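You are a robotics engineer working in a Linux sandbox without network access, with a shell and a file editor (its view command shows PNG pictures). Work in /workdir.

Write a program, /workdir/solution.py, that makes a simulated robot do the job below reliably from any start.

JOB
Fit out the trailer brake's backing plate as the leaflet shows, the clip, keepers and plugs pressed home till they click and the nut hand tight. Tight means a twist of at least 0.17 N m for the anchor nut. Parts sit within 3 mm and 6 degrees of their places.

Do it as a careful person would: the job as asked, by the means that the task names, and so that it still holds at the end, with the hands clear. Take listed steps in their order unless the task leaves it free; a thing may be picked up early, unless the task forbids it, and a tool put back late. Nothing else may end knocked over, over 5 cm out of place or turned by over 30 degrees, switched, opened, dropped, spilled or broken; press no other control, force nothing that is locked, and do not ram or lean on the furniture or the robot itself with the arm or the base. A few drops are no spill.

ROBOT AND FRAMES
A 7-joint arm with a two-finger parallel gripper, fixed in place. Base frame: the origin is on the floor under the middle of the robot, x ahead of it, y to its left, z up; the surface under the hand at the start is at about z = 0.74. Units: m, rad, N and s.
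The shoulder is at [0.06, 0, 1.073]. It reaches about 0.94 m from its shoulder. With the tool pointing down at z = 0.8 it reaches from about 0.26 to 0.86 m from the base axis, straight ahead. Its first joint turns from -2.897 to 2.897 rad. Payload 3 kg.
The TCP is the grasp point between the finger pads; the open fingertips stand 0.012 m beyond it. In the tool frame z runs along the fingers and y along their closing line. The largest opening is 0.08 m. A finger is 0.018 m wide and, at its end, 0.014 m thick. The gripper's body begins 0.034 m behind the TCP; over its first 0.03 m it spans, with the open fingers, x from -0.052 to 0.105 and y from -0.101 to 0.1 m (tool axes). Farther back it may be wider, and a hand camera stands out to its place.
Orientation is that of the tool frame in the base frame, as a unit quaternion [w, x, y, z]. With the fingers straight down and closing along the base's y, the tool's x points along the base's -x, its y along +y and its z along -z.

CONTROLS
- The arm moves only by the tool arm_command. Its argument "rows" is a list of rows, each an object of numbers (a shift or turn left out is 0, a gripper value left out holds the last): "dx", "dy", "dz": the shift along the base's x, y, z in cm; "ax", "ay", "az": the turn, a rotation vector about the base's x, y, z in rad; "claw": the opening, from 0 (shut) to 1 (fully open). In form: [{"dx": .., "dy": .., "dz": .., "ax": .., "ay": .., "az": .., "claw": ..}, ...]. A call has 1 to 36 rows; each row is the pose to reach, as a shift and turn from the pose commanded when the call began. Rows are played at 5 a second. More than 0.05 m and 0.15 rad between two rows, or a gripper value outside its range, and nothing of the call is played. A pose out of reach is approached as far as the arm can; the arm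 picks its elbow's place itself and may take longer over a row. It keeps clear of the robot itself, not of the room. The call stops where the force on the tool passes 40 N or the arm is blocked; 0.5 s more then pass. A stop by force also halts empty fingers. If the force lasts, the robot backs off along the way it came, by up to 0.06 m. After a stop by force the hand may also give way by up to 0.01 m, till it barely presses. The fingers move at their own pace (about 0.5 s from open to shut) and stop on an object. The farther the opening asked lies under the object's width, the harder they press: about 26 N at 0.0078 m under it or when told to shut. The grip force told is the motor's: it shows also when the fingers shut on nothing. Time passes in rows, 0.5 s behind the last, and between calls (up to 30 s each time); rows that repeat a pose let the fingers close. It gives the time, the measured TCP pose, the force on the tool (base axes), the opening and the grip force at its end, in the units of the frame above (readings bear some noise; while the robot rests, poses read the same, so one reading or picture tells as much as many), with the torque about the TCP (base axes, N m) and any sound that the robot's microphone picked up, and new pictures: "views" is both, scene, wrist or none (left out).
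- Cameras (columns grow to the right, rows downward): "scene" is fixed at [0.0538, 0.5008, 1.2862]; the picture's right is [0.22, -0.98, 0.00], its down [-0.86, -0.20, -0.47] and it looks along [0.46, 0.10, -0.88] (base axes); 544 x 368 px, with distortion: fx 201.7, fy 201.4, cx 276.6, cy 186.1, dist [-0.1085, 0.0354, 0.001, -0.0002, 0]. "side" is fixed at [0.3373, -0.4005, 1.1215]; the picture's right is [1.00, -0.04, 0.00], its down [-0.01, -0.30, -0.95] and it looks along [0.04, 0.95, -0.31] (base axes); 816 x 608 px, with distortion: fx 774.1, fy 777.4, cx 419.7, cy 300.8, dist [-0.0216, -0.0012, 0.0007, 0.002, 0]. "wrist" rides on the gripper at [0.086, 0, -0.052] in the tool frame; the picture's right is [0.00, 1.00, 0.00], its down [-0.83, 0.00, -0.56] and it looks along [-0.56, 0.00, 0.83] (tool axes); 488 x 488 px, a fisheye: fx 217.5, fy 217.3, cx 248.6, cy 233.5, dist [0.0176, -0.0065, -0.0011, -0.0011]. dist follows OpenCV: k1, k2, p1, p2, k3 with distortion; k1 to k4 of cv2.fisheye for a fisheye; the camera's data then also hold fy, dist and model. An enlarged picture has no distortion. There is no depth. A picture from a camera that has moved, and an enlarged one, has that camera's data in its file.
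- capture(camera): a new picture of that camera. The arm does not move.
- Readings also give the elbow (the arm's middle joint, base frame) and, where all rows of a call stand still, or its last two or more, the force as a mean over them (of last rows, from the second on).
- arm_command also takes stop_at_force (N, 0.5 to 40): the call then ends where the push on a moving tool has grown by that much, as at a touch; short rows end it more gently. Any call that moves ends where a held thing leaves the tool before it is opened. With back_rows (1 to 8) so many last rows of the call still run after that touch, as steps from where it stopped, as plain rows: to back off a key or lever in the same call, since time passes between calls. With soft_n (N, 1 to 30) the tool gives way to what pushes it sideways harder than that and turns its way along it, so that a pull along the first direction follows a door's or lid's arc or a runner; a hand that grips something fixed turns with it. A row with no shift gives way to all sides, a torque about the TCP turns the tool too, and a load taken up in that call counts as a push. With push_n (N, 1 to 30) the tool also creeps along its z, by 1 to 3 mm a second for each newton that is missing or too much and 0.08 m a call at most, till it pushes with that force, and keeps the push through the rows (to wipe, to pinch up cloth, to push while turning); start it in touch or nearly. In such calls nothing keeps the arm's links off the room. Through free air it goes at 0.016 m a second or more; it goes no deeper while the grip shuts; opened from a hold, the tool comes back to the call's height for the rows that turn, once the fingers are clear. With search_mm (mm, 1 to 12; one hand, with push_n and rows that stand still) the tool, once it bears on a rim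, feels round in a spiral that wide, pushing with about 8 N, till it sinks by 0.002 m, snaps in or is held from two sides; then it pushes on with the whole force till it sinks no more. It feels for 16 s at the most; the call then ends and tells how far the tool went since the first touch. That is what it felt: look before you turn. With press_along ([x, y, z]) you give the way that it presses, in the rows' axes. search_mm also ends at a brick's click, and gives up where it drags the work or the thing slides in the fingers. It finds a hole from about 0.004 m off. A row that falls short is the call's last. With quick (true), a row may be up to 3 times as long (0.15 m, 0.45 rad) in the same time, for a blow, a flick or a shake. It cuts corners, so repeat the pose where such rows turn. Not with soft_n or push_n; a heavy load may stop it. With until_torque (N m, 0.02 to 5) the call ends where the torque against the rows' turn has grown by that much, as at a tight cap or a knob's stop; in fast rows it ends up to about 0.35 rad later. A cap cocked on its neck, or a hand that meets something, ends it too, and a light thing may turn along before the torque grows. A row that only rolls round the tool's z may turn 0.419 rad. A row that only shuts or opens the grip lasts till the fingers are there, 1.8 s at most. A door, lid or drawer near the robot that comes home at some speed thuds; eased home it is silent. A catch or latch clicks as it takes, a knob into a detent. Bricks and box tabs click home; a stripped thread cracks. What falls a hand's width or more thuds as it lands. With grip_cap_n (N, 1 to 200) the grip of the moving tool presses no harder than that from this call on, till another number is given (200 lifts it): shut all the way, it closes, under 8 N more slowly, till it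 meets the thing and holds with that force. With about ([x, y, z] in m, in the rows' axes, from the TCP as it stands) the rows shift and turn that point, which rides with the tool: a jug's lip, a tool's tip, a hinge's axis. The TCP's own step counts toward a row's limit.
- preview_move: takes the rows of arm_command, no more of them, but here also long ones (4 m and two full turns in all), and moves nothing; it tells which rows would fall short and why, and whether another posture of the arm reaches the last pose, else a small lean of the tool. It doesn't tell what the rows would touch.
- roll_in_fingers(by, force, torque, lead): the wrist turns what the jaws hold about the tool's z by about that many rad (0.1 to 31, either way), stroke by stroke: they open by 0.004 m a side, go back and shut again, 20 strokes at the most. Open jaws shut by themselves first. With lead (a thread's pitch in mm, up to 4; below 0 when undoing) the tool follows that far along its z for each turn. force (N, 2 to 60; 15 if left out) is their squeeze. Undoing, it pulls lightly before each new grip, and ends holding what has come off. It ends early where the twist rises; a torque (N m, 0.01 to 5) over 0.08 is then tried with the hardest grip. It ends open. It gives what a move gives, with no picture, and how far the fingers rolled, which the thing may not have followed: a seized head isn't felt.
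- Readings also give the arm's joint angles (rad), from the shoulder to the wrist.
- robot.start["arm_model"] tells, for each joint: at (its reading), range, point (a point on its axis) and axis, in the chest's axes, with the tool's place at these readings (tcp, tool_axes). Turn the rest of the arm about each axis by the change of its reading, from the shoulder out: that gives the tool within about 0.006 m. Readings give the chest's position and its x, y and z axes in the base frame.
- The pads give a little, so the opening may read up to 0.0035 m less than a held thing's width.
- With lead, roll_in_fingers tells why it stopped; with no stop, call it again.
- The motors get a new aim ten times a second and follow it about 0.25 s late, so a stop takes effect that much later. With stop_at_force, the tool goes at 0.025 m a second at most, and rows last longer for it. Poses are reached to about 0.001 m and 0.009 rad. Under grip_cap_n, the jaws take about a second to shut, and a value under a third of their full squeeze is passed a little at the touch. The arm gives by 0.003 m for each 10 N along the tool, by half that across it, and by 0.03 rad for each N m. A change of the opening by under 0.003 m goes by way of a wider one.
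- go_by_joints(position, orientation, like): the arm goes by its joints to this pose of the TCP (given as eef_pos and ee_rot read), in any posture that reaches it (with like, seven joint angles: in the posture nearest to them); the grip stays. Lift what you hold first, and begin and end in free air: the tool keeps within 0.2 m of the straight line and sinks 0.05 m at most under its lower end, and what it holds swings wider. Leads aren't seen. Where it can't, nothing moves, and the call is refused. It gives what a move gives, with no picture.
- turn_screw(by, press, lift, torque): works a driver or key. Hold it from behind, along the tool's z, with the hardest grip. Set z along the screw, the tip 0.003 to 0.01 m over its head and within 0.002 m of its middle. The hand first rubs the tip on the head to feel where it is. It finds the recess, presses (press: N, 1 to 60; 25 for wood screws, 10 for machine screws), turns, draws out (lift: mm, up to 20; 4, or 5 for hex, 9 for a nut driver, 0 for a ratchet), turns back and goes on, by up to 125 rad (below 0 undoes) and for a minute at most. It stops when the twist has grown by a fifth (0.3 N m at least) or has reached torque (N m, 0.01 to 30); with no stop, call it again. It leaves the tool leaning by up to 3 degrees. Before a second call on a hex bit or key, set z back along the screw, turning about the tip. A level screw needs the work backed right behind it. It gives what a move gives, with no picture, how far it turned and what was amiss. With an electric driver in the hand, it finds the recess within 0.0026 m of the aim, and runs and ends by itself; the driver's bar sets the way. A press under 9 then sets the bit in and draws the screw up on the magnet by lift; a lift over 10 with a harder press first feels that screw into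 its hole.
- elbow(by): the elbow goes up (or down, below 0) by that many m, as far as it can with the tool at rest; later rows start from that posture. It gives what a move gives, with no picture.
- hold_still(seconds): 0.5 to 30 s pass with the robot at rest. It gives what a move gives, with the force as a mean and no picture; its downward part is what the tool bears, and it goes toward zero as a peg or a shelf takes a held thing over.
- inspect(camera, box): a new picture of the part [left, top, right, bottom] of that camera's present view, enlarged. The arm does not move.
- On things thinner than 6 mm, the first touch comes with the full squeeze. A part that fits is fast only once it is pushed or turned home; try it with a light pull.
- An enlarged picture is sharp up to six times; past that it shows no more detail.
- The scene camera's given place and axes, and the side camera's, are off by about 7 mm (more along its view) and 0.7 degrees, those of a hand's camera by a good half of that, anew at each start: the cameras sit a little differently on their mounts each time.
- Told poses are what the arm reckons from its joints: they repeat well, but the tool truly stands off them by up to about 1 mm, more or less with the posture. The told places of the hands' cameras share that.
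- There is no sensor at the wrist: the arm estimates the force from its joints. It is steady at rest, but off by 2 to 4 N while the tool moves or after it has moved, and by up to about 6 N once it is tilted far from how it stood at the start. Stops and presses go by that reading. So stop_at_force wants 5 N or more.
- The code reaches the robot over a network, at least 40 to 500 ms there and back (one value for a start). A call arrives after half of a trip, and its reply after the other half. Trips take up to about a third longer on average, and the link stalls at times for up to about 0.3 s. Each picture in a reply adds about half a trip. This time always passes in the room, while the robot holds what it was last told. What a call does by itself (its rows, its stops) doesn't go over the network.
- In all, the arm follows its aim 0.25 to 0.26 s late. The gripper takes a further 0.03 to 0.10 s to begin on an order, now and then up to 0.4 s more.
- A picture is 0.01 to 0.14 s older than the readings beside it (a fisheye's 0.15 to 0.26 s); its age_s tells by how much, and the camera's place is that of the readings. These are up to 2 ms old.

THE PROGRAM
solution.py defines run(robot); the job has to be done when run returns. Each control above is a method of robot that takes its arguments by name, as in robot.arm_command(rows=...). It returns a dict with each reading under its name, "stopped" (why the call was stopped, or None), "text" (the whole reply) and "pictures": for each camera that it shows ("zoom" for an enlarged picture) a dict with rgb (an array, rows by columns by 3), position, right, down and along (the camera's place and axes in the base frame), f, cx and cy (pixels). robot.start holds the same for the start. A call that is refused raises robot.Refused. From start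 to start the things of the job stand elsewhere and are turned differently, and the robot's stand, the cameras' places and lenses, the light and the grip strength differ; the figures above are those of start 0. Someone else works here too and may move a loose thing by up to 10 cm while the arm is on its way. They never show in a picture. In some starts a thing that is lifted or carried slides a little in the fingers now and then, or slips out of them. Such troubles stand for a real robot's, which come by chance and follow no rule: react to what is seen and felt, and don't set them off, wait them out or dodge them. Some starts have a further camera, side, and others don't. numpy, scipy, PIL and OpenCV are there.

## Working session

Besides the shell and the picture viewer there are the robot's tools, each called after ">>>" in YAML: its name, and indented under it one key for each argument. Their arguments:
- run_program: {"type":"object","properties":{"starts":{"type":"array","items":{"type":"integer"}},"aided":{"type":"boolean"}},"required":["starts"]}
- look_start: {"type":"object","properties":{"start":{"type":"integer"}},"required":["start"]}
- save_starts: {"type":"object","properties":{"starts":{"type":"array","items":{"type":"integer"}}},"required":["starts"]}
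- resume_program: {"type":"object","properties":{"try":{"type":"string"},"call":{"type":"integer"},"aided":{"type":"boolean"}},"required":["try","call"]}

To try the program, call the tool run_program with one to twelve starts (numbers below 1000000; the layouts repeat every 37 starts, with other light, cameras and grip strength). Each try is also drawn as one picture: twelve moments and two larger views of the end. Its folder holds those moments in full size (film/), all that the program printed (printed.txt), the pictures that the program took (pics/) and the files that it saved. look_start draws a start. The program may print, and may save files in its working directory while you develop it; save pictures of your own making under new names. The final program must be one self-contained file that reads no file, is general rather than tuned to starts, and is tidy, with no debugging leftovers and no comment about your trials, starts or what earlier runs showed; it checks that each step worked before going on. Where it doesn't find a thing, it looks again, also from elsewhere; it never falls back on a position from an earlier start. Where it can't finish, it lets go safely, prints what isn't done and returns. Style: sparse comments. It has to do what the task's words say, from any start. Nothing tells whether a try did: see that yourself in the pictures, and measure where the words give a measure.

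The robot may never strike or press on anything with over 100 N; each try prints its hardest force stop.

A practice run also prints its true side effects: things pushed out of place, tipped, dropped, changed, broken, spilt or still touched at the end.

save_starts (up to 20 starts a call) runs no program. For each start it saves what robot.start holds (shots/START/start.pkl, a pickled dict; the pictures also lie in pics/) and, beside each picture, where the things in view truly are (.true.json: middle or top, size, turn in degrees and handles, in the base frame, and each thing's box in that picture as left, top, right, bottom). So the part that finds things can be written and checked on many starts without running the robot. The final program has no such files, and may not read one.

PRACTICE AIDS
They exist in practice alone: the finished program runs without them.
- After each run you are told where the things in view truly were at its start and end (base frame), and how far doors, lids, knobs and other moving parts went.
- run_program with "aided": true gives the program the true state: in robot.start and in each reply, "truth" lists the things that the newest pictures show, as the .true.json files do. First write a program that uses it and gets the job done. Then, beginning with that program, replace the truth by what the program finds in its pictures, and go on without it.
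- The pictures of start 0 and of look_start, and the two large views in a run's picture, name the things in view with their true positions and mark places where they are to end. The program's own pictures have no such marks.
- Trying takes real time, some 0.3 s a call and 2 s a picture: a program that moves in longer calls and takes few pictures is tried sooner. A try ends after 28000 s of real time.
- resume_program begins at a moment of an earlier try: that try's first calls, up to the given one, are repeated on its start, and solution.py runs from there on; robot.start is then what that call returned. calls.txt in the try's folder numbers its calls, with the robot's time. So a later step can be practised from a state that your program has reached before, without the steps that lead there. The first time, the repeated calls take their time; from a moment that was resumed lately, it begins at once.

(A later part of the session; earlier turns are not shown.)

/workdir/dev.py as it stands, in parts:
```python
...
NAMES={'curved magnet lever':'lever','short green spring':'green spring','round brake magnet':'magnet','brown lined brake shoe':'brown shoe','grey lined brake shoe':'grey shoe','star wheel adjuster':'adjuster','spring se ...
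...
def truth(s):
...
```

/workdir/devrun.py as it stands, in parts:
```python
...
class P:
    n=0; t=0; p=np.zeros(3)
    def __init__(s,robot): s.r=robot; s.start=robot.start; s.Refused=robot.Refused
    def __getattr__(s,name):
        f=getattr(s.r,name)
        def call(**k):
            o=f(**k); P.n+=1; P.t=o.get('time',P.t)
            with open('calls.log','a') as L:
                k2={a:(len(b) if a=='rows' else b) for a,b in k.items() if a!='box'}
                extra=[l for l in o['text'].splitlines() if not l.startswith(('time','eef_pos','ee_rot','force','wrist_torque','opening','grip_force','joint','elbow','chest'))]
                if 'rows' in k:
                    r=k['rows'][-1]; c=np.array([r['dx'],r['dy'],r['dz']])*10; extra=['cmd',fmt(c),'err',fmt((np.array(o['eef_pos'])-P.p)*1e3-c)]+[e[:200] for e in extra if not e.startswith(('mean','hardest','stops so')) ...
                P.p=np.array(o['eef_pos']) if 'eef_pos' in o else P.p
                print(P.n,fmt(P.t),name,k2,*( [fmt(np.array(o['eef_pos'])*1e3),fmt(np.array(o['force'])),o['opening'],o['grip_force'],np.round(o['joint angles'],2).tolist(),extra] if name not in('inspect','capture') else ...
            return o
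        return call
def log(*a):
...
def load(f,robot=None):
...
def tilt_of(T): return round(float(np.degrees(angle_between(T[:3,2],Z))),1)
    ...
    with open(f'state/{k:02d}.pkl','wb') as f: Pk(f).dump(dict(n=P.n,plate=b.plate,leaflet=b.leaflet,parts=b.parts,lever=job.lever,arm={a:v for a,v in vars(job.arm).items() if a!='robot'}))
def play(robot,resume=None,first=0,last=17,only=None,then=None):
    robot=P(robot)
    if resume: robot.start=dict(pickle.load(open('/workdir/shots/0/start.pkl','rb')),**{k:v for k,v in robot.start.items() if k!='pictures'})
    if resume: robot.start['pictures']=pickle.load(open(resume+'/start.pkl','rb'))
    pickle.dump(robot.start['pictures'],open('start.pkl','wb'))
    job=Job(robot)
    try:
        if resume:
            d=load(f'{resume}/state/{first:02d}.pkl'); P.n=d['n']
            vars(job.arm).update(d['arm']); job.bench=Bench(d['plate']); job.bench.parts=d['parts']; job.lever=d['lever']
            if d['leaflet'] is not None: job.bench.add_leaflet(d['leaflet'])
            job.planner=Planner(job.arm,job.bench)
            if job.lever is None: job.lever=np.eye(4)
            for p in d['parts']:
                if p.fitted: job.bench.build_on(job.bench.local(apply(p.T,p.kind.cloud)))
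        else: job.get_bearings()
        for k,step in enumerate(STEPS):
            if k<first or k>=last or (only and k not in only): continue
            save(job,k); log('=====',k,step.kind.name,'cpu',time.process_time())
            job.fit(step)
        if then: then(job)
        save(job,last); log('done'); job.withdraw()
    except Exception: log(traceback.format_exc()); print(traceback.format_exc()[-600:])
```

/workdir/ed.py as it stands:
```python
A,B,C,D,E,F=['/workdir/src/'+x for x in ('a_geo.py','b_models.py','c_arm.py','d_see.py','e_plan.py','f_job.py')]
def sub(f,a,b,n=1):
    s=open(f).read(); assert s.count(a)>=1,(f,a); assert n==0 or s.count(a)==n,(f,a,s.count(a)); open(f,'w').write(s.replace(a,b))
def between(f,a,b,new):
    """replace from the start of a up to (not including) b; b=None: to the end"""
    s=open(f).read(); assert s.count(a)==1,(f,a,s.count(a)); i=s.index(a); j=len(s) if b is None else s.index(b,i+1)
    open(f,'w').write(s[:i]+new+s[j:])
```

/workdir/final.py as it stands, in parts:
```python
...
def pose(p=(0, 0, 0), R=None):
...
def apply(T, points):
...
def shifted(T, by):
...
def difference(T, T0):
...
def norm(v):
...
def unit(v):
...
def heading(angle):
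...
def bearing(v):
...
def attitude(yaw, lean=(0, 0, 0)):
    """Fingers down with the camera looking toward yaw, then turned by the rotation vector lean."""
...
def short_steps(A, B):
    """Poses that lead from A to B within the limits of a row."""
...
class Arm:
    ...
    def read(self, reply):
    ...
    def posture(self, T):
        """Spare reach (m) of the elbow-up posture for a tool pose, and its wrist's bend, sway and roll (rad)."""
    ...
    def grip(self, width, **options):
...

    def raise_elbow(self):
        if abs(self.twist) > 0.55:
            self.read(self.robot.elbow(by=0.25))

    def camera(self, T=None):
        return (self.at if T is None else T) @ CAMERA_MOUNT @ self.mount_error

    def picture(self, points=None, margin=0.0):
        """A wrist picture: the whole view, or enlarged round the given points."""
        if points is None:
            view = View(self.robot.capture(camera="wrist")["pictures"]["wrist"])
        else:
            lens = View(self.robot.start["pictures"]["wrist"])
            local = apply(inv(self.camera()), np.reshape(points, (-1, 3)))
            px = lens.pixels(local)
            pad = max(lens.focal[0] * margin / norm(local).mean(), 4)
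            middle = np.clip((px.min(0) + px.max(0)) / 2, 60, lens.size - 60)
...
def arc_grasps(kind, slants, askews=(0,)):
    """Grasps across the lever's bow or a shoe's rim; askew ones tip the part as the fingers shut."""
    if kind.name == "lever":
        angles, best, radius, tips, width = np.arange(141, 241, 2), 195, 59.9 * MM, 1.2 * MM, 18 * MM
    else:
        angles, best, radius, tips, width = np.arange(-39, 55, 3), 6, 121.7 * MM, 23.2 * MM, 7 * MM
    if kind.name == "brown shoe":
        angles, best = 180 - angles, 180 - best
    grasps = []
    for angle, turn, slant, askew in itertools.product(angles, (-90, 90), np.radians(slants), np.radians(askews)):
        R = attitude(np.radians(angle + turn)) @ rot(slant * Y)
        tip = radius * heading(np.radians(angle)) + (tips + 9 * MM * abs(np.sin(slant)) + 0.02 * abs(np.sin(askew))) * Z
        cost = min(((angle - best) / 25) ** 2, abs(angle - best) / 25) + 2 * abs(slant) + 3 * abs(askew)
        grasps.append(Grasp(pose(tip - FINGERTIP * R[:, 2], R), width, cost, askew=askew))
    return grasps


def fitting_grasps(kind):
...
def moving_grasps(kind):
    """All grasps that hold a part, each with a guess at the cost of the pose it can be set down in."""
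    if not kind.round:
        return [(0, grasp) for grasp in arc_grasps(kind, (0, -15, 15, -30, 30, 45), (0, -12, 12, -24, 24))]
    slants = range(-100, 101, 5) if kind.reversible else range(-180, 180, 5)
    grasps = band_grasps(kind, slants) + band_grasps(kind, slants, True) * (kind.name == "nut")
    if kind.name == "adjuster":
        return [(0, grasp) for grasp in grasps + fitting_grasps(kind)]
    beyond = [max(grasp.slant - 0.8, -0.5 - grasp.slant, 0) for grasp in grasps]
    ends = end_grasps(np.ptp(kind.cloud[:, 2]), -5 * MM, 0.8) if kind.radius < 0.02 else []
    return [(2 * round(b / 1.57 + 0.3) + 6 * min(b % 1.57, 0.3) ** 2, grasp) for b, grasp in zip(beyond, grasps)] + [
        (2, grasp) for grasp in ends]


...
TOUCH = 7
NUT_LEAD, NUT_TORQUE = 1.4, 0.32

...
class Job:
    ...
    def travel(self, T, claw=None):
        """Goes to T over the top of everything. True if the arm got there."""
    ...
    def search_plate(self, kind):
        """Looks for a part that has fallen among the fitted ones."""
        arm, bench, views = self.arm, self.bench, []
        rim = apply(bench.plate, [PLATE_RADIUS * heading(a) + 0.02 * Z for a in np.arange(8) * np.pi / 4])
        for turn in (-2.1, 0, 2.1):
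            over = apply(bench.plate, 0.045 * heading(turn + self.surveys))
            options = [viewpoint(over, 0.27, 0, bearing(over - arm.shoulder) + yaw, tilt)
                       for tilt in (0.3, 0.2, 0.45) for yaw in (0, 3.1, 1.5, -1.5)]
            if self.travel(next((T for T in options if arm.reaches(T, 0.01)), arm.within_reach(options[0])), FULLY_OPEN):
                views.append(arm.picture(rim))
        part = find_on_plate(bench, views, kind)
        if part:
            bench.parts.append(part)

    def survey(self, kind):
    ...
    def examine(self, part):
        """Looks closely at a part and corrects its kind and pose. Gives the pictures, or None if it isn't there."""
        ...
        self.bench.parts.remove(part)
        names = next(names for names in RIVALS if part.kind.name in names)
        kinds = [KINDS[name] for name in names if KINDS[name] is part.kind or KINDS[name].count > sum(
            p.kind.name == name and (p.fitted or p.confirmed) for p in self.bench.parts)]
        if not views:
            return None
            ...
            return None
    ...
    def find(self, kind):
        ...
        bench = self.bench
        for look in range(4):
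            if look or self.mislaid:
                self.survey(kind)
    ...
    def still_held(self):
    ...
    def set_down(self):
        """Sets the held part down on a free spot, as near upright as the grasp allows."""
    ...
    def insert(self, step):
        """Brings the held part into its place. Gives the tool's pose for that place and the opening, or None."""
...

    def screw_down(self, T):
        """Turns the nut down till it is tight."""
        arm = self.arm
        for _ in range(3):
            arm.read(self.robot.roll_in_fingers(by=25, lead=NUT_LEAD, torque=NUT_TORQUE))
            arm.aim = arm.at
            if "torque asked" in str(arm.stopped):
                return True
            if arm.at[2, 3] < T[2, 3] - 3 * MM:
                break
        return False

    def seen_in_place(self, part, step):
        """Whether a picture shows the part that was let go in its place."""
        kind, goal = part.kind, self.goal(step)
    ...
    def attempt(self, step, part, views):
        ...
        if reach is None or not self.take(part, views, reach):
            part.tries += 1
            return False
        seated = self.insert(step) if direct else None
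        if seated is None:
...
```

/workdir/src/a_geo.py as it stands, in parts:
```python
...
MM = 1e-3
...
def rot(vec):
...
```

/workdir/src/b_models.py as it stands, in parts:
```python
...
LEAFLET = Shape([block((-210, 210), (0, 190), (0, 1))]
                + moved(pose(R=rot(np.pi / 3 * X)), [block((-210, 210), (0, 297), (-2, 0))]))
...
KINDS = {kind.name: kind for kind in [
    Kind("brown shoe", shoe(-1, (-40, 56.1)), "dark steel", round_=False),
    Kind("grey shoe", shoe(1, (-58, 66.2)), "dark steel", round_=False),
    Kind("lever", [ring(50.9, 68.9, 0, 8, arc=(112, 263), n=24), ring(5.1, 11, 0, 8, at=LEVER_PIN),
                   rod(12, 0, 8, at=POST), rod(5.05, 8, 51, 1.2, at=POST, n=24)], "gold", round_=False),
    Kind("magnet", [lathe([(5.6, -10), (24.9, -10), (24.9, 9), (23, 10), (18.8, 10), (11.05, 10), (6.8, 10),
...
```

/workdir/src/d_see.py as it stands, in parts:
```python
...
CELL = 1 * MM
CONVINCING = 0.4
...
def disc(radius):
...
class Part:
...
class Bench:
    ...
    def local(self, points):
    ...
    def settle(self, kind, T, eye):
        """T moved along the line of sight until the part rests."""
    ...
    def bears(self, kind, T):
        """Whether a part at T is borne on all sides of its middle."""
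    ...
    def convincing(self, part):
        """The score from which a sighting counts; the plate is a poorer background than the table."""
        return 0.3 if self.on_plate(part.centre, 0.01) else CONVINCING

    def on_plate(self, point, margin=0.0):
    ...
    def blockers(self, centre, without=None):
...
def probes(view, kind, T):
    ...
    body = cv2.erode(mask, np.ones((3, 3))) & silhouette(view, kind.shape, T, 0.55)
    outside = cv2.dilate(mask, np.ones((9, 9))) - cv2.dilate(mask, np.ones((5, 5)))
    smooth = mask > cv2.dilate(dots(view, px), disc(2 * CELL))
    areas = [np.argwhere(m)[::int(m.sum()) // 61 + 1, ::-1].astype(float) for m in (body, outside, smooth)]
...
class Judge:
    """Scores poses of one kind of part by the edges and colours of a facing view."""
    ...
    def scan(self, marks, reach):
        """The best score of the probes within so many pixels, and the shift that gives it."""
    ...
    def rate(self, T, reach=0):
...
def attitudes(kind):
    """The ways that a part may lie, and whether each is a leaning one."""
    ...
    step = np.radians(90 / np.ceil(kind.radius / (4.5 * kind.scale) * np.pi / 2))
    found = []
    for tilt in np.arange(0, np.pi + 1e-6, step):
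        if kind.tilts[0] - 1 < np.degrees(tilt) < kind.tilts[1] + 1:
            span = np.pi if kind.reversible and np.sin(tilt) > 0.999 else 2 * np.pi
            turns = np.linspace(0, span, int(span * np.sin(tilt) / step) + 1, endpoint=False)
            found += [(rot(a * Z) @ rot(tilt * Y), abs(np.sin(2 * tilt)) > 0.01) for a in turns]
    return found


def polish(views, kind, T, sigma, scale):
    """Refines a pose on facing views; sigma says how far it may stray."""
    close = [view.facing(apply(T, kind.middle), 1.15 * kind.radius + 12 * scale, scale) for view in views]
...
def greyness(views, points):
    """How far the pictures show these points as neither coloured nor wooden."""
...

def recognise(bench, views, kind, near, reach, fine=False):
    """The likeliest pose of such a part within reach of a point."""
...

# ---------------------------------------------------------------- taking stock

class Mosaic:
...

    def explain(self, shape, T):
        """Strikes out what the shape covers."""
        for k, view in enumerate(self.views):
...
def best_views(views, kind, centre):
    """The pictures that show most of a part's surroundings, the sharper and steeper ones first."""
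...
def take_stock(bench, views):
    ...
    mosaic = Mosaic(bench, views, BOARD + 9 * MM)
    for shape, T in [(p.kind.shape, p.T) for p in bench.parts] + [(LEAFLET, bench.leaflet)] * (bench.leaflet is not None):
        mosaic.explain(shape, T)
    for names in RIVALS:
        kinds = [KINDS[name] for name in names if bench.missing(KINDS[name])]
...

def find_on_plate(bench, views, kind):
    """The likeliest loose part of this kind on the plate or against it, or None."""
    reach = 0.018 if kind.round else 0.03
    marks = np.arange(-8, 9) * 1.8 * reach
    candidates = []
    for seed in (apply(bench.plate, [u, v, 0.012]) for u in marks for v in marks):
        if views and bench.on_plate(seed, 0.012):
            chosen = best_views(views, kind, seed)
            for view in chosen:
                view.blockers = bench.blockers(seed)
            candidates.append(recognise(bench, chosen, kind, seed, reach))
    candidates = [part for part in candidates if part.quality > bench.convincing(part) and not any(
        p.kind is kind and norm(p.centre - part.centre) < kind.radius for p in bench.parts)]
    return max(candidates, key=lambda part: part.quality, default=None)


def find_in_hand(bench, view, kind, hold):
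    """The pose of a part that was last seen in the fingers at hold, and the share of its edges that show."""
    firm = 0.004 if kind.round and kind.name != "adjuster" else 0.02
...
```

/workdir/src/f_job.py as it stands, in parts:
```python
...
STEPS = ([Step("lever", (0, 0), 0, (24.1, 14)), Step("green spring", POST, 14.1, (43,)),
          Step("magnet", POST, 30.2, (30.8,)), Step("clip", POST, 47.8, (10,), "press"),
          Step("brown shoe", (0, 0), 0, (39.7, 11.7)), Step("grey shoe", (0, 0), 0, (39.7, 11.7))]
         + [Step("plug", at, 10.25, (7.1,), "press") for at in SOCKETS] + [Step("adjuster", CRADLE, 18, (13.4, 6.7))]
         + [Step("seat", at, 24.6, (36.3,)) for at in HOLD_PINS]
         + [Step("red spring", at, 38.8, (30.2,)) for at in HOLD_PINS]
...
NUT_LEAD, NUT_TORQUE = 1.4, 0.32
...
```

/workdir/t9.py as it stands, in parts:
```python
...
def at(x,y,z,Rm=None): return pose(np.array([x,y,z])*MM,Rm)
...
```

```bash
cd /workdir && cp -r src tmp/src_012 && python3 - <<'EOF'
from ed import *
# posture
between(C,'    def raise_elbow(self):','    def camera(','''    def raise_elbow(self):
        if abs(self.twist) > 0.55:
            self.read(self.robot.elbow(by=0.25))

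    def untwist(self):
        """Turns the upper arm back by half a turn, here in free air, if it has swung over."""
        x, y, z, w = Rotation.from_matrix(self.told[:3, :3]).as_quat().tolist()
        like = [bearing(self.at[:3, 3] - self.shoulder), 0, 0, 2.1, 0, 1.0, self.posture(self.at)[3]]
        try:
            self.read(self.robot.go_by_joints(position=self.told[:3, 3].tolist(), orientation=[w, x, y, z],
                                              like=[float(angle) for angle in like]))
        except self.robot.Refused as trouble:
            print(f"The arm keeps its posture: {trouble}")
        self.aim = self.at

''')
sub(F,'''        for look in range(4):
            if look or self.mislaid:''','''        if abs(self.arm.twist) > 1.7:
            toward = bearing(bench.plate[:3, 3] - self.arm.shoulder)
            if self.travel(pose(self.arm.shoulder + 0.52 * heading(toward) - 0.06 * Z, attitude(toward + 0.8))):
                self.arm.untwist()
                log("untwisted", self.arm.twist)  # dev
        for look in range(4):
            if look or self.mislaid:''')
# nut
between(F,'    def screw_down(self, T):','    def seen_in_place','''    def screw_down(self, T):
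        """Turns the nut down till it is tight. A nut that is tight from the first stroke isn't felt, so it is eased off."""
        arm = self.arm
        for by, force in ((15, 15), (15, 15), (25, 15), (-2, 40), (25, 25), (-2, 40), (25, 25)):
            arm.read(self.robot.roll_in_fingers(by=by, force=force, lead=np.sign(by).item() * NUT_LEAD, torque=NUT_TORQUE))
            arm.aim = arm.at
            log("rolled", by, difference(arm.at, T) / MM, arm.stopped)  # dev
            if by > 0 and "torque asked" in str(arm.stopped):
                return True
            if arm.at[2, 3] < T[2, 3] - 4 * MM:
                break
        return False

''')
sub(F,'NUT_LEAD, NUT_TORQUE = 1.4, 0.32','NUT_LEAD, NUT_TORQUE = 1.3, 0.32')
sub(F,'''            part.tries += 1
            return False''','''            part.tries += 1
            self.mislaid |= reach is None
            return False''')
# askew grasps
between(E,'    for angle, turn, slant, askew in itertools','        cost = min(((angle','''    for angle, turn, slant, askew in itertools.product(angles, (-90, 90), np.radians(slants), np.radians(askews)):
        R = attitude(np.radians(angle + turn)) @ rot(slant * Y)
        outward = heading(np.radians(angle))
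        dip = max(0, (R @ rot(askew * X))[:, 2] @ outward)  # The inner finger then hangs lower, over the web.
        if dip > 0.25:
            continue
        tip = radius * outward + (tips + 9 * MM * abs(np.sin(slant)) + 0.024 * dip) * Z
''')
sub(E,'''        return [(0, grasp) for grasp in arc_grasps(kind, (0, -15, 15, -30, 30, 45), (0, -12, 12, -24, 24))]''',
'''        askews = (0,) if kind.name == "lever" else (0, -12, 12, -24, 24, -34, 34)
        return [(0, grasp) for grasp in arc_grasps(kind, (0, -15, 15, -30, 30, 45), askews)]''')
# leaflet and thresholds
sub(D,'''    def explain(self, shape, T):
        """Strikes out what the shape covers."""''','''    def explain(self, shape, T, margin=2):
        """Strikes out what the shape covers, and so many pixels round it."""''')
sub(D,"np.ones((5, 5)))\n                self.open","disc(margin * CELL))\n                self.open")
sub(D,'''    for shape, T in [(p.kind.shape, p.T) for p in bench.parts] + [(LEAFLET, bench.leaflet)] * (bench.leaflet is not None):
        mosaic.explain(shape, T)
''','''    for part in bench.parts:
        mosaic.explain(part.kind.shape, part.T)
    if bench.leaflet is not None:
        mosaic.explain(LEAFLET, bench.leaflet, 12)
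''')
sub(D,'''        """The score from which a sighting counts; the plate is a poorer background than the table."""
        return 0.3 if self.on_plate(part.centre, 0.01) else CONVINCING''','''        """The score from which a close sighting counts; the plate is a poorer background than the table."""
        return 0.3 if self.on_plate(part.centre, 0.01) else 0.5''')
EOF
grep -n "def t9\|argv" t9.py | head; cat t9.py | head -40
```

```text
9:for s in map(int,sys.argv[1:]):
from dev import *
from sol import *
import time,os
V=os.environ.get('V')
class R:
    def __init__(s,n): s.start=pickle.load(open(f'shots/{n}/start.pkl','rb'))
def at(x,y,z,Rm=None): return pose(np.array([x,y,z])*MM,Rm)
GO=[('lever',at(0,0,0)),('green spring',at(*POST,14.1)),('magnet',at(*POST,30.2)),('clip',at(*POST,47)),('brown shoe',at(0,0,0)),('grey shoe',at(0,0,0))]+[('plug',at(*p,10.25)) for p in SOCKETS]+[('adjuster',at(*CRADLE,18,rot(np.pi/2*Y)))]+[(n,at(*p,z)) for n,z in(('seat',24.3),('red spring',37.8),('keeper',54.5)) for p in HOLD_PINS]+[('washer',at(*STUD,23.8)),('nut',at(*STUD,31.4))]
for s in map(int,sys.argv[1:]):
    d=data(s); bench=Bench(d['P']); views=d['survey']+d['fish']
    f=f'tmp/stock{s}.pkl'
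    if not os.path.exists(f):
        bench.add_leaflet(find_leaflet(bench,views)); take_stock(bench,views); pickle.dump((bench.leaflet,[(p.kind.name,p.T) for p in bench.parts]),open(f,'wb'))
    L,ps=pickle.load(open(f,'rb')); bench.add_leaflet(L); bench.parts=[Part(KINDS[n],T) for n,T in ps]
    arm=Arm(R(s)); pl=Planner(arm,bench); line=f'== {s} '
    for n,g in GO:
        goal=d['P']@g; p=[p for p in bench.parts if p.kind.name==n and not p.fitted][0]; 
        for k in range(5):
            t=time.time(); plan=pl.direct(p,goal); tilt=round(np.degrees(angle_between(p.T[:3,2],Z)))
            deg=lambda T: f"{np.degrees(angle_between(T[:3,2],-Z)):.0f}"
            if plan:
                G=plan.after; c,Tp,o2=pl.placing(pl.around_goal(p,goal),p.kind,goal,G,plan.width)
                if Tp is None: line+=f' !!{n} {np.round(inv(G)[:3,3]*1e3,1)} {np.round(G[:3,2],2)}'; break
                if c>0.45 or deg(Tp)!='0' or V: line+=f"{n}[{tilt}] t{deg(p.T@G)}/{deg(Tp)} "+(f"z{inv(G)[2,3]*1e3:.0f}" if p.kind.round else f"a{np.degrees(bearing(G[:3,3]))%360:.0f}")+f" c{c:.1f}; "
                break
            plan=pl.indirect(p)
            if not plan: line+=f'\n  {n} [{tilt}] NO PLAN {np.round(bench.local(p.centre),3)}\n'; break
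            G=plan.after; ob=Obstacles(bench,p); c,Tp,o2=pl.laying(ob,pl.free_spots(ob,p.kind,p.centre),p.kind,G,plan.width)
            Q=Tp@inv(G); a=angle_between(Q[:3,2],Z)
            line+=f"<{n}[{tilt}] RE {deg(p.T@plan.before)}/{deg(Tp)} ->{np.degrees(a):.0f} {np.round(bench.local(apply(Q,p.kind.middle)),2)[:2]} c{c:.1f} {time.time()-t:.0f}s> "
            Q=at_rest(p.kind,Q); p.T=shifted(Q,-bench.gap(p.kind,Q)*Z)
        p.T,p.fitted=goal,True
    print(line)
```

```bash
cd /workdir && python3 - <<'EOF'
from ed import *
between(D,'def recognise(','# ---------------------------------------------------------------- taking stock','''def glance(judge, T, reach):
    """The best score of a pose shifted across the view by up to so many pixels, and the shifted pose."""
    kind, view = judge.kind, judge.view
    score, shift = judge.scan((round_probes if kind.round else probes)(view, kind, T), reach)
    return score, shifted(T, view.cam[:3, :2] @ shift * kind.scale)


def tipped(bench, judges, kind, T):
    """The likeliest poses near T of a shoe or the lever that lies across something."""
    eye, middle = judges[0].view.cam[:3, 3], apply(T, kind.middle)
    turns = [rot(tilt * heading(a)) @ rot(yaw * Z) for tilt in (0.15, 0.3, 0.46, 0.64)
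             for a in np.arange(0, 2 * np.pi, 0.17 / tilt) for yaw in (-0.16, -0.08, 0, 0.08, 0.16)]
    guesses = [glance(judges[0], bench.settle(kind, pose(middle, R @ T[:3, :3]) @ pose(-kind.middle), eye), 9) for R in turns]
    ray = unit(middle - eye)
    guesses = [shifted(T, depth * ray) for _, T in sorted(guesses, key=lambda guess: -guess[0])[:10]
               for depth in np.arange(-20, 21, 5) * MM]
    return sorted(guesses, key=lambda T: -sum(judge.rate(T, 1) for judge in judges))[:3]


def recognise(bench, views, kind, near, reach, fine=False):
    """The likeliest pose of such a part within reach of a point."""
    judges = [Judge(bench, view, kind, near, reach) for view in views]
    first, scale = judges[0], kind.scale * (0.4 if fine else 0.7)

    def assess(T, leaning):
        tilt = 0.15 if leaning or kind.name == "adjuster" else 0.002 if kind.round else 0.04
        sigma = [0.005, 0.005, 0.002 if leaning else 0.001, tilt, tilt, 0.15]
        fit = polish(views, kind, T, sigma, scale)
        if not kind.round:
            slid = [fit @ pose(R=rot(a * Z)) for a in np.radians(np.arange(-7.5, 8, 1.5))]
            fit = polish(views, kind, max(slid, key=judges[-1].rate), sigma, scale)
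        quality = np.mean([judge.rate(fit) for judge in judges])
        quality -= 0.015 * leaning + (0.07 if kind.round and not bench.bears(kind, fit) else 0)
        if "shoe" in kind.name:
            grey = greyness(views, apply(fit, kind.lining))
            quality += 0.2 * (grey - 0.5) * (1 if kind.name == "grey shoe" else -1)
        return Part(kind, fit, quality)

    guesses = []
    for R, leaning in attitudes(kind):
        score, T = glance(first, pose(near - R @ kind.middle, R), first.reach)
        guesses.append((score - 0.03 * leaning, leaning, T))
    guesses.sort(key=lambda guess: -guess[0])
    results, tried = [], {False: [], True: []}
    for score, leaning, T in guesses:
        if score < guesses[0][0] - 0.12 or (results and score < 0.35):
            break
        mark = T[:3, 2 if kind.round else 0]
        if len(tried[leaning]) == 2 + fine or any(
                (abs(mark @ m) if kind.reversible else mark @ m) > 0.92 for m in tried[leaning]):
            continue
        tried[leaning].append(mark)
        T = bench.settle(kind, T, first.view.cam[:3, 3])
        results += [assess(T @ pose(R=rot(spin * Z)), leaning) for spin in ((0, 0.35, 0.7) if kind.name == "nut" else (0,))]
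    best = max(results, key=lambda part: part.quality)
    if fine and not kind.round and best.quality < 0.7:
        results += [assess(T, True) for T in tipped(bench, judges, kind, best.T)]
    return max(results, key=lambda part: part.quality)


''')
between(D,'def find_on_plate(','def find_in_hand','''def find_on_plate(bench, views, kind):
    """The likeliest places of a loose part of this kind on the plate or against it."""
    reach = 0.018 if kind.round else 0.03
    marks = np.arange(-8, 9) * 1.8 * reach
    candidates, found = [], []
    for seed in (apply(bench.plate, [u, v, 0.012]) for u in marks for v in marks):
        if views and bench.on_plate(seed, 0.012 if kind.round else 0.05):
            chosen = best_views(views, kind, seed)
            for view in chosen:
                view.blockers = bench.blockers(seed)
            candidates.append(recognise(bench, chosen, kind, seed, reach))
    for part in sorted(candidates, key=lambda part: -part.quality):
        if not any(p.kind is kind and norm(p.centre - part.centre) < min(kind.radius, 0.025) for p in bench.parts + found):
            found.append(part)
    return found[:4]


''')
sub(F,'''        part = find_on_plate(bench, views, kind)
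        if part:
            bench.parts.append(part)
''','''        found = []
        for part in find_on_plate(bench, views, kind):
            log("on plate", bench.local(part.centre) / MM, tilt_of(part.T), part.quality)  # dev
            bench.parts.append(part)
            if self.examine(part):
                bench.parts.remove(part)
                found.append(part)
                if part.quality > 0.6:
                    break
        bench.parts += sorted(found, key=lambda part: -part.quality)[:1]
''')
sub(F,'''        kinds = [KINDS[name] for name in names if KINDS[name] is part.kind or KINDS[name].count > sum(
            p.kind.name == name and (p.fitted or p.confirmed) for p in self.bench.parts)]
''','''        kinds = [part.kind] + [KINDS[name] for name in names if name != part.kind.name and KINDS[name].count > sum(
            p.kind.name == name and (p.fitted or p.confirmed) for p in self.bench.parts)
            and not self.bench.on_plate(part.centre, 0.01)]
''')
EOF
cat >> devrun.py <<'EOF'
from dev import NAMES
import re
def start_no(): return int(re.findall(r'start(\d+)',os.getcwd())[-1])
def stress(job,steps,seed,inject=True,rmax=0.145):
    """drop the part of each of these steps once on its way, over the plate"""
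    rng=np.random.default_rng(seed); arm=job.arm; st=dict(on=False,truth=[]); fit0,travel0,read0,search0=job.fit,job.travel,arm.read,job.search_plate
    def travel(T,claw=None):
        if not(st['on'] and job.held and job.bench.on_plate(T[:3,3])): return travel0(T,claw)
        play0=arm.play
        def play(poses,**k):
            poses=[T for A,B in zip([arm.aim]+poses,poses) for T in short_steps(A,B)]
            ok=[i for i,Q in enumerate(poses[:-3]) if norm(job.bench.local(Q[:3,3])[:2])<rmax and norm(Q[:2,3]-poses[-1][:2,3])>0.02]
            if not ok: return play0(poses,**k)
            i=int(rng.choice(ok)); st['on']=False
            if i>20: play0(poses[:i-10]); poses=poses[i-10:]; i=10
            rows=[dict(zip(("dx","dy","dz","ax","ay","az"),(difference(Q,arm.aim)*[100,100,100,1,1,1]).tolist()),claw=(job.width+0.006)/0.08 if j>=i else 0) for j,Q in enumerate(poses[:i+3])]
            log('DROP',job.held.kind.name,job.bench.local(poses[i][:3,3])/MM)
            arm.read(job.robot.arm_command(rows=rows)); arm.aim=arm.at; arm.grip(0); arm.stopped='left the tool'; return False
        arm.play=play
        try: return travel0(T,claw)
        finally: del arm.play
    def search(kind):
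        search0(kind)
    def truth_of(kind):
        b=job.bench; out=[]
        for t in P.truth.values():
            if NAMES.get(t['name'])==kind.name: out.append((np.array(t['centre']),t['tilt'],t['yaw']))
        return out
    survey0=job.survey
    def survey(kind):
        P.truth={}; survey0(kind); b=job.bench
        for c,tilt,yaw in truth_of(kind):
            near=[p for p in b.parts if p.kind is kind and norm(p.centre-c)<(0.008 if kind.round else 0.035)]
            if near and near[0].fitted: continue
            log('TRUTH',kind.name,b.local(c)/MM,tilt,yaw,'seen' if near else 'MISSED')
            if not near and inject:
                b.parts=[p for p in b.parts if p.fitted or p.kind is not kind or any(norm(p.centre-c2)<0.008 for c2,_,_ in truth_of(kind))]
                b.parts.append(Part(kind,pose(c-kind.middle)))
    def fit(step):
        st['on']=STEPS.index(step) in steps
        try: fit0(step)
        except Stuck as e:
            log('STUCK',e)
            if job.still_held(): job.set_down()
            if STEPS.index(step) in (0,4,5): raise
    job.travel,job.fit,job.survey=travel,fit,survey
EOF
python3 - <<'EOF'
from ed import *
f='/workdir/devrun.py'
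sub(f,"n=0; t=0; p=np.zeros(3)","n=0; t=0; p=np.zeros(3); truth={}")
sub(f,"P.t=o.get('time',P.t)\n","P.t=o.get('time',P.t)\n            for t in (o.get('truth') or []): P.truth[t['name'],tuple(np.round(t.get('centre',[0]),2))]=t\n")
sub(f,"only=None,then=None):","only=None,then=None,setup=None):")
sub(f,"        for k,step in enumerate(STEPS):\n","        if setup: setup(job)\n        for k,step in enumerate(STEPS):\n")
EOF
python3 -c "
import json,glob
print(json.load(open(glob.glob('/workdir/shots/0/pics/*wrist*.true.json')[0]))['things'][0])"; grep -l truth /workdir/runs/*/printed.txt | head -3; grep -n "truth" base.py | head; OMP_NUM_THREADS=1 python3 t9.py 13 18 24
```

```text
{'name': 'curved magnet lever', 'centre': [0.223, 0.65, 0.782], 'size': [0.081, 0.141, 0.051], 'yaw': -45.0, 'tilt': 0, 'foot_top_z': [0.757, 0.808], 'box': [388, 61, 452, 141]}
/workdir/runs/005_start0/printed.txt
28:        pic=dict(list(o['pictures'].values())[0]); pic['tag']=tag; pic['tp']=s.p; pic['tR']=s.R; pic['truth']=o.get('truth'); pic['box']=box
== 13 lever[1] t1/0 a195 c0.7; <grey shoe[6] RE 22/16 ->1 [-0.29 -0.05] c0.1 3s> plug[0] t0/0 z12 c0.6; <seat[0] RE 20/16 ->4 [-0.29 -0.05] c0.5 3s> <seat[0] RE 5/4 ->1 [-0.29 -0.05] c0.1 2s> red spring[0] t16/16 z6 c0.3; 
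== 18 lever[1] t1/0 a195 c0.7; plug[0] t0/0 z12 c0.6; seat[0] t0/0 z11 c0.6; <keeper[0] RE 45/44 ->1 [-0.33  0.11] c0.3 1s> <nut[0] RE 0/1 ->1 [-0.32 -0.03] c0.0 1s> 
== 24 lever[1] t1/0 a195 c0.7; <clip[35] RE 10/44 ->1 [-0.46 -0.03] c0.7 1s> grey shoe[1] t13/12 a350 c0.3; plug[0] t8/8 z12 c0.3; <red spring[0] RE 30/31 ->1 [ 0.32 -0.  ] c0.2 3s> 
```

```bash
cd /workdir && cat > solution.py <<'EOF'
import sys; sys.path.insert(0,'/workdir')
import devrun
from devrun import *
def nut_test(job):
    s0=job.screw_down
    def s(T):
        ok=s0(T); arm=job.arm; log('tight',ok)
        for by,force in ((3,15),(-2,40),(25,25)):
            arm.read(job.robot.roll_in_fingers(by=by, force=force, lead=np.sign(by).item()*1.3, torque=0.32)); arm.aim=arm.at; log('extra',by,arm.stopped)
        return ok
    job.screw_down=s
def flip_test(job):
    arm=job.arm; toward=bearing(job.bench.plate[:3,3]-arm.shoulder)
    job.travel(pose(arm.shoulder+0.52*heading(toward)-0.06*Z,attitude(toward+0.8)))
    x,y,z,w=Rotation.from_matrix(arm.told[:3,:3]).as_quat().tolist()
    try: arm.read(job.robot.go_by_joints(position=arm.told[:3,3].tolist(),orientation=[w,x,y,z],like=[float(toward-2.6),0,2.6,2.1,0,1.0,float(arm.roll)]))
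    except job.robot.Refused as e: log('refused',e)
    arm.aim=arm.at; log('flipped',arm.twist)
def run(robot):
    n=start_no()
    if n==13: play(robot,only=[0,4,5,9,10,15,16],setup=lambda j:(nut_test(j),flip_test(j)))
    if n==1: play(robot,last=9,setup=lambda j:stress(j,range(9),1))
    if n==4: play(robot,last=16,setup=lambda j:stress(j,(6,8,9,10,11,13,14,15),2))
    if n==8: play(robot,last=16,setup=lambda j:stress(j,(0,3,4,5,9,12,13,15),3))
EOF
```

```text
(no output)
```

>>> run_program:
  starts: [13,1,4,8]
  aided: true

```text
start 13: the program ran to its end; ended at 912 s after 369 calls; force stops 0; side effects: none; picture: runs/013_start13/film.png
truly, at the start (base frame, m): curved magnet lever middle [0.506, 0.509, 0.782], turned -45.0 degrees; short green spring middle [0.423, 0.273, 0.755], turned 40.0 degrees; round brake magnet middle [0.402, 0.407, 0.759], turned -64.0 degrees; brown lined brake shoe middle [0.419, 0.577, 0.769], turned -45.0 degrees; grey lined brake shoe middle [0.946, 0.196, 0.766], turned 150.0 degrees; star wheel adjuster middle [0.764, 0.042, 0.763], turned -101.0 degrees; spring seat middle [0.801, 0.302, 0.76], turned -45.0 degrees; red hold down spring middle [0.804, 0.39, 0.751], turned -172.0 degrees; spring seat middle [0.834, 0.269, 0.76], turned -45.0 degrees; red hold down spring middle [0.647, 0.083, 0.76], turned -143.0 degrees; wide anchor washer middle [0.636, 0.134, 0.759], turned -45.0 degrees; white magnet clip middle [0.391, 0.665, 0.756], turned 151.0 degrees; gold spring keeper middle [0.829, 0.075, 0.754], turned 18.0 degrees; rubber blanking plug middle [0.73, 0.226, 0.758], turned 123.0 degrees; gold spring keeper middle [0.676, 0.165, 0.754], turned 84.0 degrees; rubber blanking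 plug middle [0.688, 0.115, 0.758], turned -22.0 degrees
truly, at the end (base frame, m): curved magnet lever middle [0.583, 0.362, 0.786], turned -45.0 degrees; short green spring middle [0.423, 0.273, 0.755], turned 40.0 degrees; round brake magnet middle [0.402, 0.407, 0.759], turned -64.0 degrees; brown lined brake shoe middle [0.557, 0.397, 0.781], turned -45.0 degrees; grey lined brake shoe middle [0.626, 0.341, 0.814], turned 30.0 degrees; star wheel adjuster middle [0.764, 0.042, 0.763], turned -101.0 degrees; spring seat middle [0.801, 0.302, 0.76], turned -45.0 degrees; red hold down spring middle [0.804, 0.39, 0.751], turned -172.0 degrees; spring seat middle [0.834, 0.269, 0.76], turned -45.0 degrees; red hold down spring middle [0.647, 0.083, 0.76], turned -143.0 degrees; wide anchor washer middle [0.636, 0.134, 0.759], turned -45.0 degrees; white magnet clip middle [0.391, 0.665, 0.756], turned 151.0 degrees; gold spring keeper middle [0.829, 0.075, 0.754], turned 18.0 degrees; rubber blanking plug middle [0.73, 0.226, 0.758], turned 123.0 degrees; gold spring keeper middle [0.676, 0.165, 0.754], turned 84.0 degrees; rubber blanking plug middle [0.688, 0.115, 0.758], turned -22.0 degrees
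Traceback (most recent call last):
  File "/workdir/devrun.py", line 77, in play
    job.fit(step)
    ~~~~~~~^^^^^^
  File "/workdir/src/f_job.py", line 522, in fit
    raise Stuck(f"the {step.kind.name} could not be fitted")
sol.Stuck: the grey shoe could not be fitted

start 1: the program ran to its end; ended at 221 s after 115 calls; force stops 0; side effects: br magnet spring is still touched; picture: runs/013_start1/film.png
truly, at the start (base frame, m): curved magnet lever middle [0.506, 0.509, 0.782], turned -45.0 degrees; short green spring middle [0.598, 0.577, 0.746], turned -60.0 degrees; round brake magnet middle [0.38, 0.315, 0.759], turned 145.0 degrees; brown lined brake shoe middle [0.33, 0.614, 0.768], turned -16.0 degrees; grey lined brake shoe middle [0.908, 0.111, 0.769], turned 97.0 degrees; star wheel adjuster middle [0.753, -0.043, 0.763], turned -132.0 degrees; spring seat middle [0.801, 0.302, 0.76], turned -45.0 degrees; red hold down spring middle [0.676, 0.107, 0.76], turned -1.0 degrees; spring seat middle [0.834, 0.269, 0.76], turned -45.0 degrees; red hold down spring middle [0.701, 0.142, 0.76], turned -155.0 degrees; wide anchor washer middle [0.636, 0.134, 0.759], turned -45.0 degrees; white magnet clip middle [0.554, 0.165, 0.756], turned -141.0 degrees; gold spring keeper middle [0.839, -0.028, 0.745], turned -18.0 degrees; rubber blanking plug middle [0.521, 0.136, 0.749], turned -107.0 degrees; gold spring keeper middle [0.762, 0.214, 0.754], turned -157.0 degrees; rubber blanking plug middle [0.739, 0.045, 0.758], turned -25.0 degrees
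truly, at the end (base frame, m): curved magnet lever middle [0.583, 0.363, 0.786], turned -46.0 degrees; short green spring middle [0.166, 0.606, 0.752], turned -100.0 degrees; round brake magnet middle [0.38, 0.315, 0.759], turned 145.0 degrees; brown lined brake shoe middle [0.33, 0.614, 0.768], turned -16.0 degrees; grey lined brake shoe middle [0.908, 0.111, 0.769], turned 97.0 degrees; star wheel adjuster middle [0.753, -0.043, 0.763], turned -132.0 degrees; spring seat middle [0.801, 0.302, 0.76], turned -45.0 degrees; red hold down spring middle [0.676, 0.107, 0.76], turned -1.0 degrees; spring seat middle [0.834, 0.269, 0.76], turned -45.0 degrees; red hold down spring middle [0.701, 0.142, 0.76], turned -155.0 degrees; wide anchor washer middle [0.636, 0.134, 0.759], turned -45.0 degrees; white magnet clip middle [0.554, 0.165, 0.756], turned -141.0 degrees; gold spring keeper middle [0.839, -0.028, 0.745], turned -18.0 degrees; rubber blanking plug middle [0.521, 0.136, 0.749], turned -107.0 degrees; gold spring keeper middle [0.762, 0.214, 0.754], turned -157.0 degrees; rubber blanking plug middle [0.739, 0.045, 0.758], turned -25.0 degrees
t_down
    raise Stuck(f"the {part.kind.name} could not be set down")
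sol.Stuck: the green spring could not be set down

During handling of the above exception, another exception occurred:

Traceback (most recent call last):
  File "/workdir/devrun.py", line 77, in play
    job.fit(step)
    ~~~~~~~^^^^^^
  File "/workdir/devrun.py", line 124, in fit
    if job.still_held(): job.set_down()
                         ~~~~~~~~~~~~^^
  File "/workdir/src/f_job.py", line 346, in set_down
    raise Stuck(f"the {part.kind.name} could not be set down")
sol.Stuck: the green spring could not be set down

start 4: the program ran to its end; ended at 2082 s after 1461 calls; force stops 0; side effects: none; picture: runs/013_start4/film.png
truly, at the start (base frame, m): curved magnet lever middle [0.435, 0.367, 0.782], turned -45.0 degrees; short green spring middle [0.417, 0.051, 0.751], turned -131.0 degrees; round brake magnet middle [0.247, 0.288, 0.759], turned -30.0 degrees; brown lined brake shoe middle [0.344, 0.518, 0.769], turned -76.0 degrees; grey lined brake shoe middle [0.76, 0.009, 0.769], turned -45.0 degrees; star wheel adjuster middle [0.688, -0.189, 0.763], turned 9.0 degrees; spring seat middle [0.73, 0.161, 0.76], turned -45.0 degrees; red hold down spring middle [0.488, -0.047, 0.751], turned 131.0 degrees; spring seat middle [0.764, 0.127, 0.76], turned -45.0 degrees; red hold down spring middle [0.391, 0.098, 0.76], turned -25.0 degrees; wide anchor washer middle [0.566, -0.007, 0.759], turned -45.0 degrees; white magnet clip middle [0.363, 0.144, 0.756], turned 126.0 degrees; gold spring keeper middle [0.627, 0.061, 0.754], turned -72.0 degrees; rubber blanking plug middle [0.484, 0.023, 0.758], turned -117.0 degrees; gold spring keeper middle [0.853, -0.015, 0.754], turned 96.0 degrees; rubber blanking plug middle [0.548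, -0.103, 0.751], turned -46.0 degrees
truly, at the end (base frame, m): curved magnet lever middle [0.512, 0.221, 0.786], turned -45.0 degrees; short green spring middle [0.491, 0.159, 0.775], turned 140.0 degrees; round brake magnet middle [0.491, 0.159, 0.791], turned -65.0 degrees; brown lined brake shoe middle [0.486, 0.255, 0.781], turned -46.0 degrees; grey lined brake shoe middle [0.588, 0.154, 0.781], turned -45.0 degrees; star wheel adjuster middle [0.461, 0.129, 0.779], turned -45.0 degrees; spring seat middle [0.633, 0.196, 0.786], turned -103.0 degrees; red hold down spring middle [0.464, 0.272, 0.8], turned -145.0 degrees; spring seat middle [0.464, 0.272, 0.786], turned -180.0 degrees; red hold down spring middle [0.605, 0.131, 0.794], turned 143.0 degrees; wide anchor washer middle [0.574, 0.118, 0.785], turned -13.0 degrees; white magnet clip middle [0.491, 0.159, 0.809], turned 121.0 degrees; gold spring keeper middle [0.464, 0.272, 0.817], turned 80.0 degrees; rubber blanking plug middle [0.595, 0.191, 0.772], turned 102.0 degrees; gold spring keeper middle [0.604, 0.132, 0.817], turned -41.0 degrees; rubber blanking plug middle [0.565, 0.148, 0.772], turned 11.0 degrees

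start 8: the program ran to its end; ended at 1531 s after 933 calls; force stops 0; side effects: br spring0 on the floor; picture: runs/013_start8/film.png
truly, at the start (base frame, m): curved magnet lever middle [0.435, 0.509, 0.782], turned -45.0 degrees; short green spring middle [0.322, 0.26, 0.746], turned -98.0 degrees; round brake magnet middle [0.269, 0.385, 0.759], turned -49.0 degrees; brown lined brake shoe middle [0.274, 0.644, 0.769], turned 143.0 degrees; grey lined brake shoe middle [0.846, 0.124, 0.769], turned 123.0 degrees; star wheel adjuster middle [0.647, 0.031, 0.767], turned -45.0 degrees; spring seat middle [0.73, 0.302, 0.76], turned -45.0 degrees; red hold down spring middle [0.842, 0.282, 0.748], turned -47.0 degrees; spring seat middle [0.764, 0.269, 0.76], turned -45.0 degrees; red hold down spring middle [0.689, 0.276, 0.76], turned 136.0 degrees; wide anchor washer middle [0.566, 0.134, 0.759], turned -45.0 degrees; white magnet clip middle [0.401, 0.208, 0.751], turned -27.0 degrees; gold spring keeper middle [0.613, 0.001, 0.751], turned -49.0 degrees; rubber blanking plug middle [0.457, 0.186, 0.758], turned 3.0 degrees; gold spring keeper middle [0.704, -0.04, 0.754], turned 73.0 degrees; rubber blanking plug middle [0.495, 0.098, 0.749], turned 147.0 degrees
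truly, at the end (base frame, m): curved magnet lever middle [0.513, 0.361, 0.786], turned -45.0 degrees; short green spring middle [0.492, 0.299, 0.775], turned -111.0 degrees; round brake magnet middle [0.491, 0.3, 0.791], turned -84.0 degrees; brown lined brake shoe middle [0.486, 0.397, 0.781], turned -46.0 degrees; grey lined brake shoe middle [0.588, 0.296, 0.781], turned -45.0 degrees; star wheel adjuster middle [0.46, 0.27, 0.779], turned -45.0 degrees; spring seat middle [0.464, 0.413, 0.786], turned -72.0 degrees; red hold down spring middle [0.184, 0.203, 0.009], turned 46.0 degrees; spring seat middle [0.605, 0.273, 0.786], turned 29.0 degrees; red hold down spring middle [0.465, 0.413, 0.8], turned 23.0 degrees; wide anchor washer middle [0.607, 0.415, 0.785], turned -156.0 degrees; white magnet clip middle [0.492, 0.3, 0.809], turned -44.0 degrees; gold spring keeper middle [0.464, 0.413, 0.817], turned 164.0 degrees; rubber blanking plug middle [0.595, 0.332, 0.771], turned -151.0 degrees; gold spring keeper middle [0.604, 0.273, 0.817], turned 37.0 degrees; rubber blanking plug middle [0.565, 0.289, 0.771], turned -139.0 degrees
```

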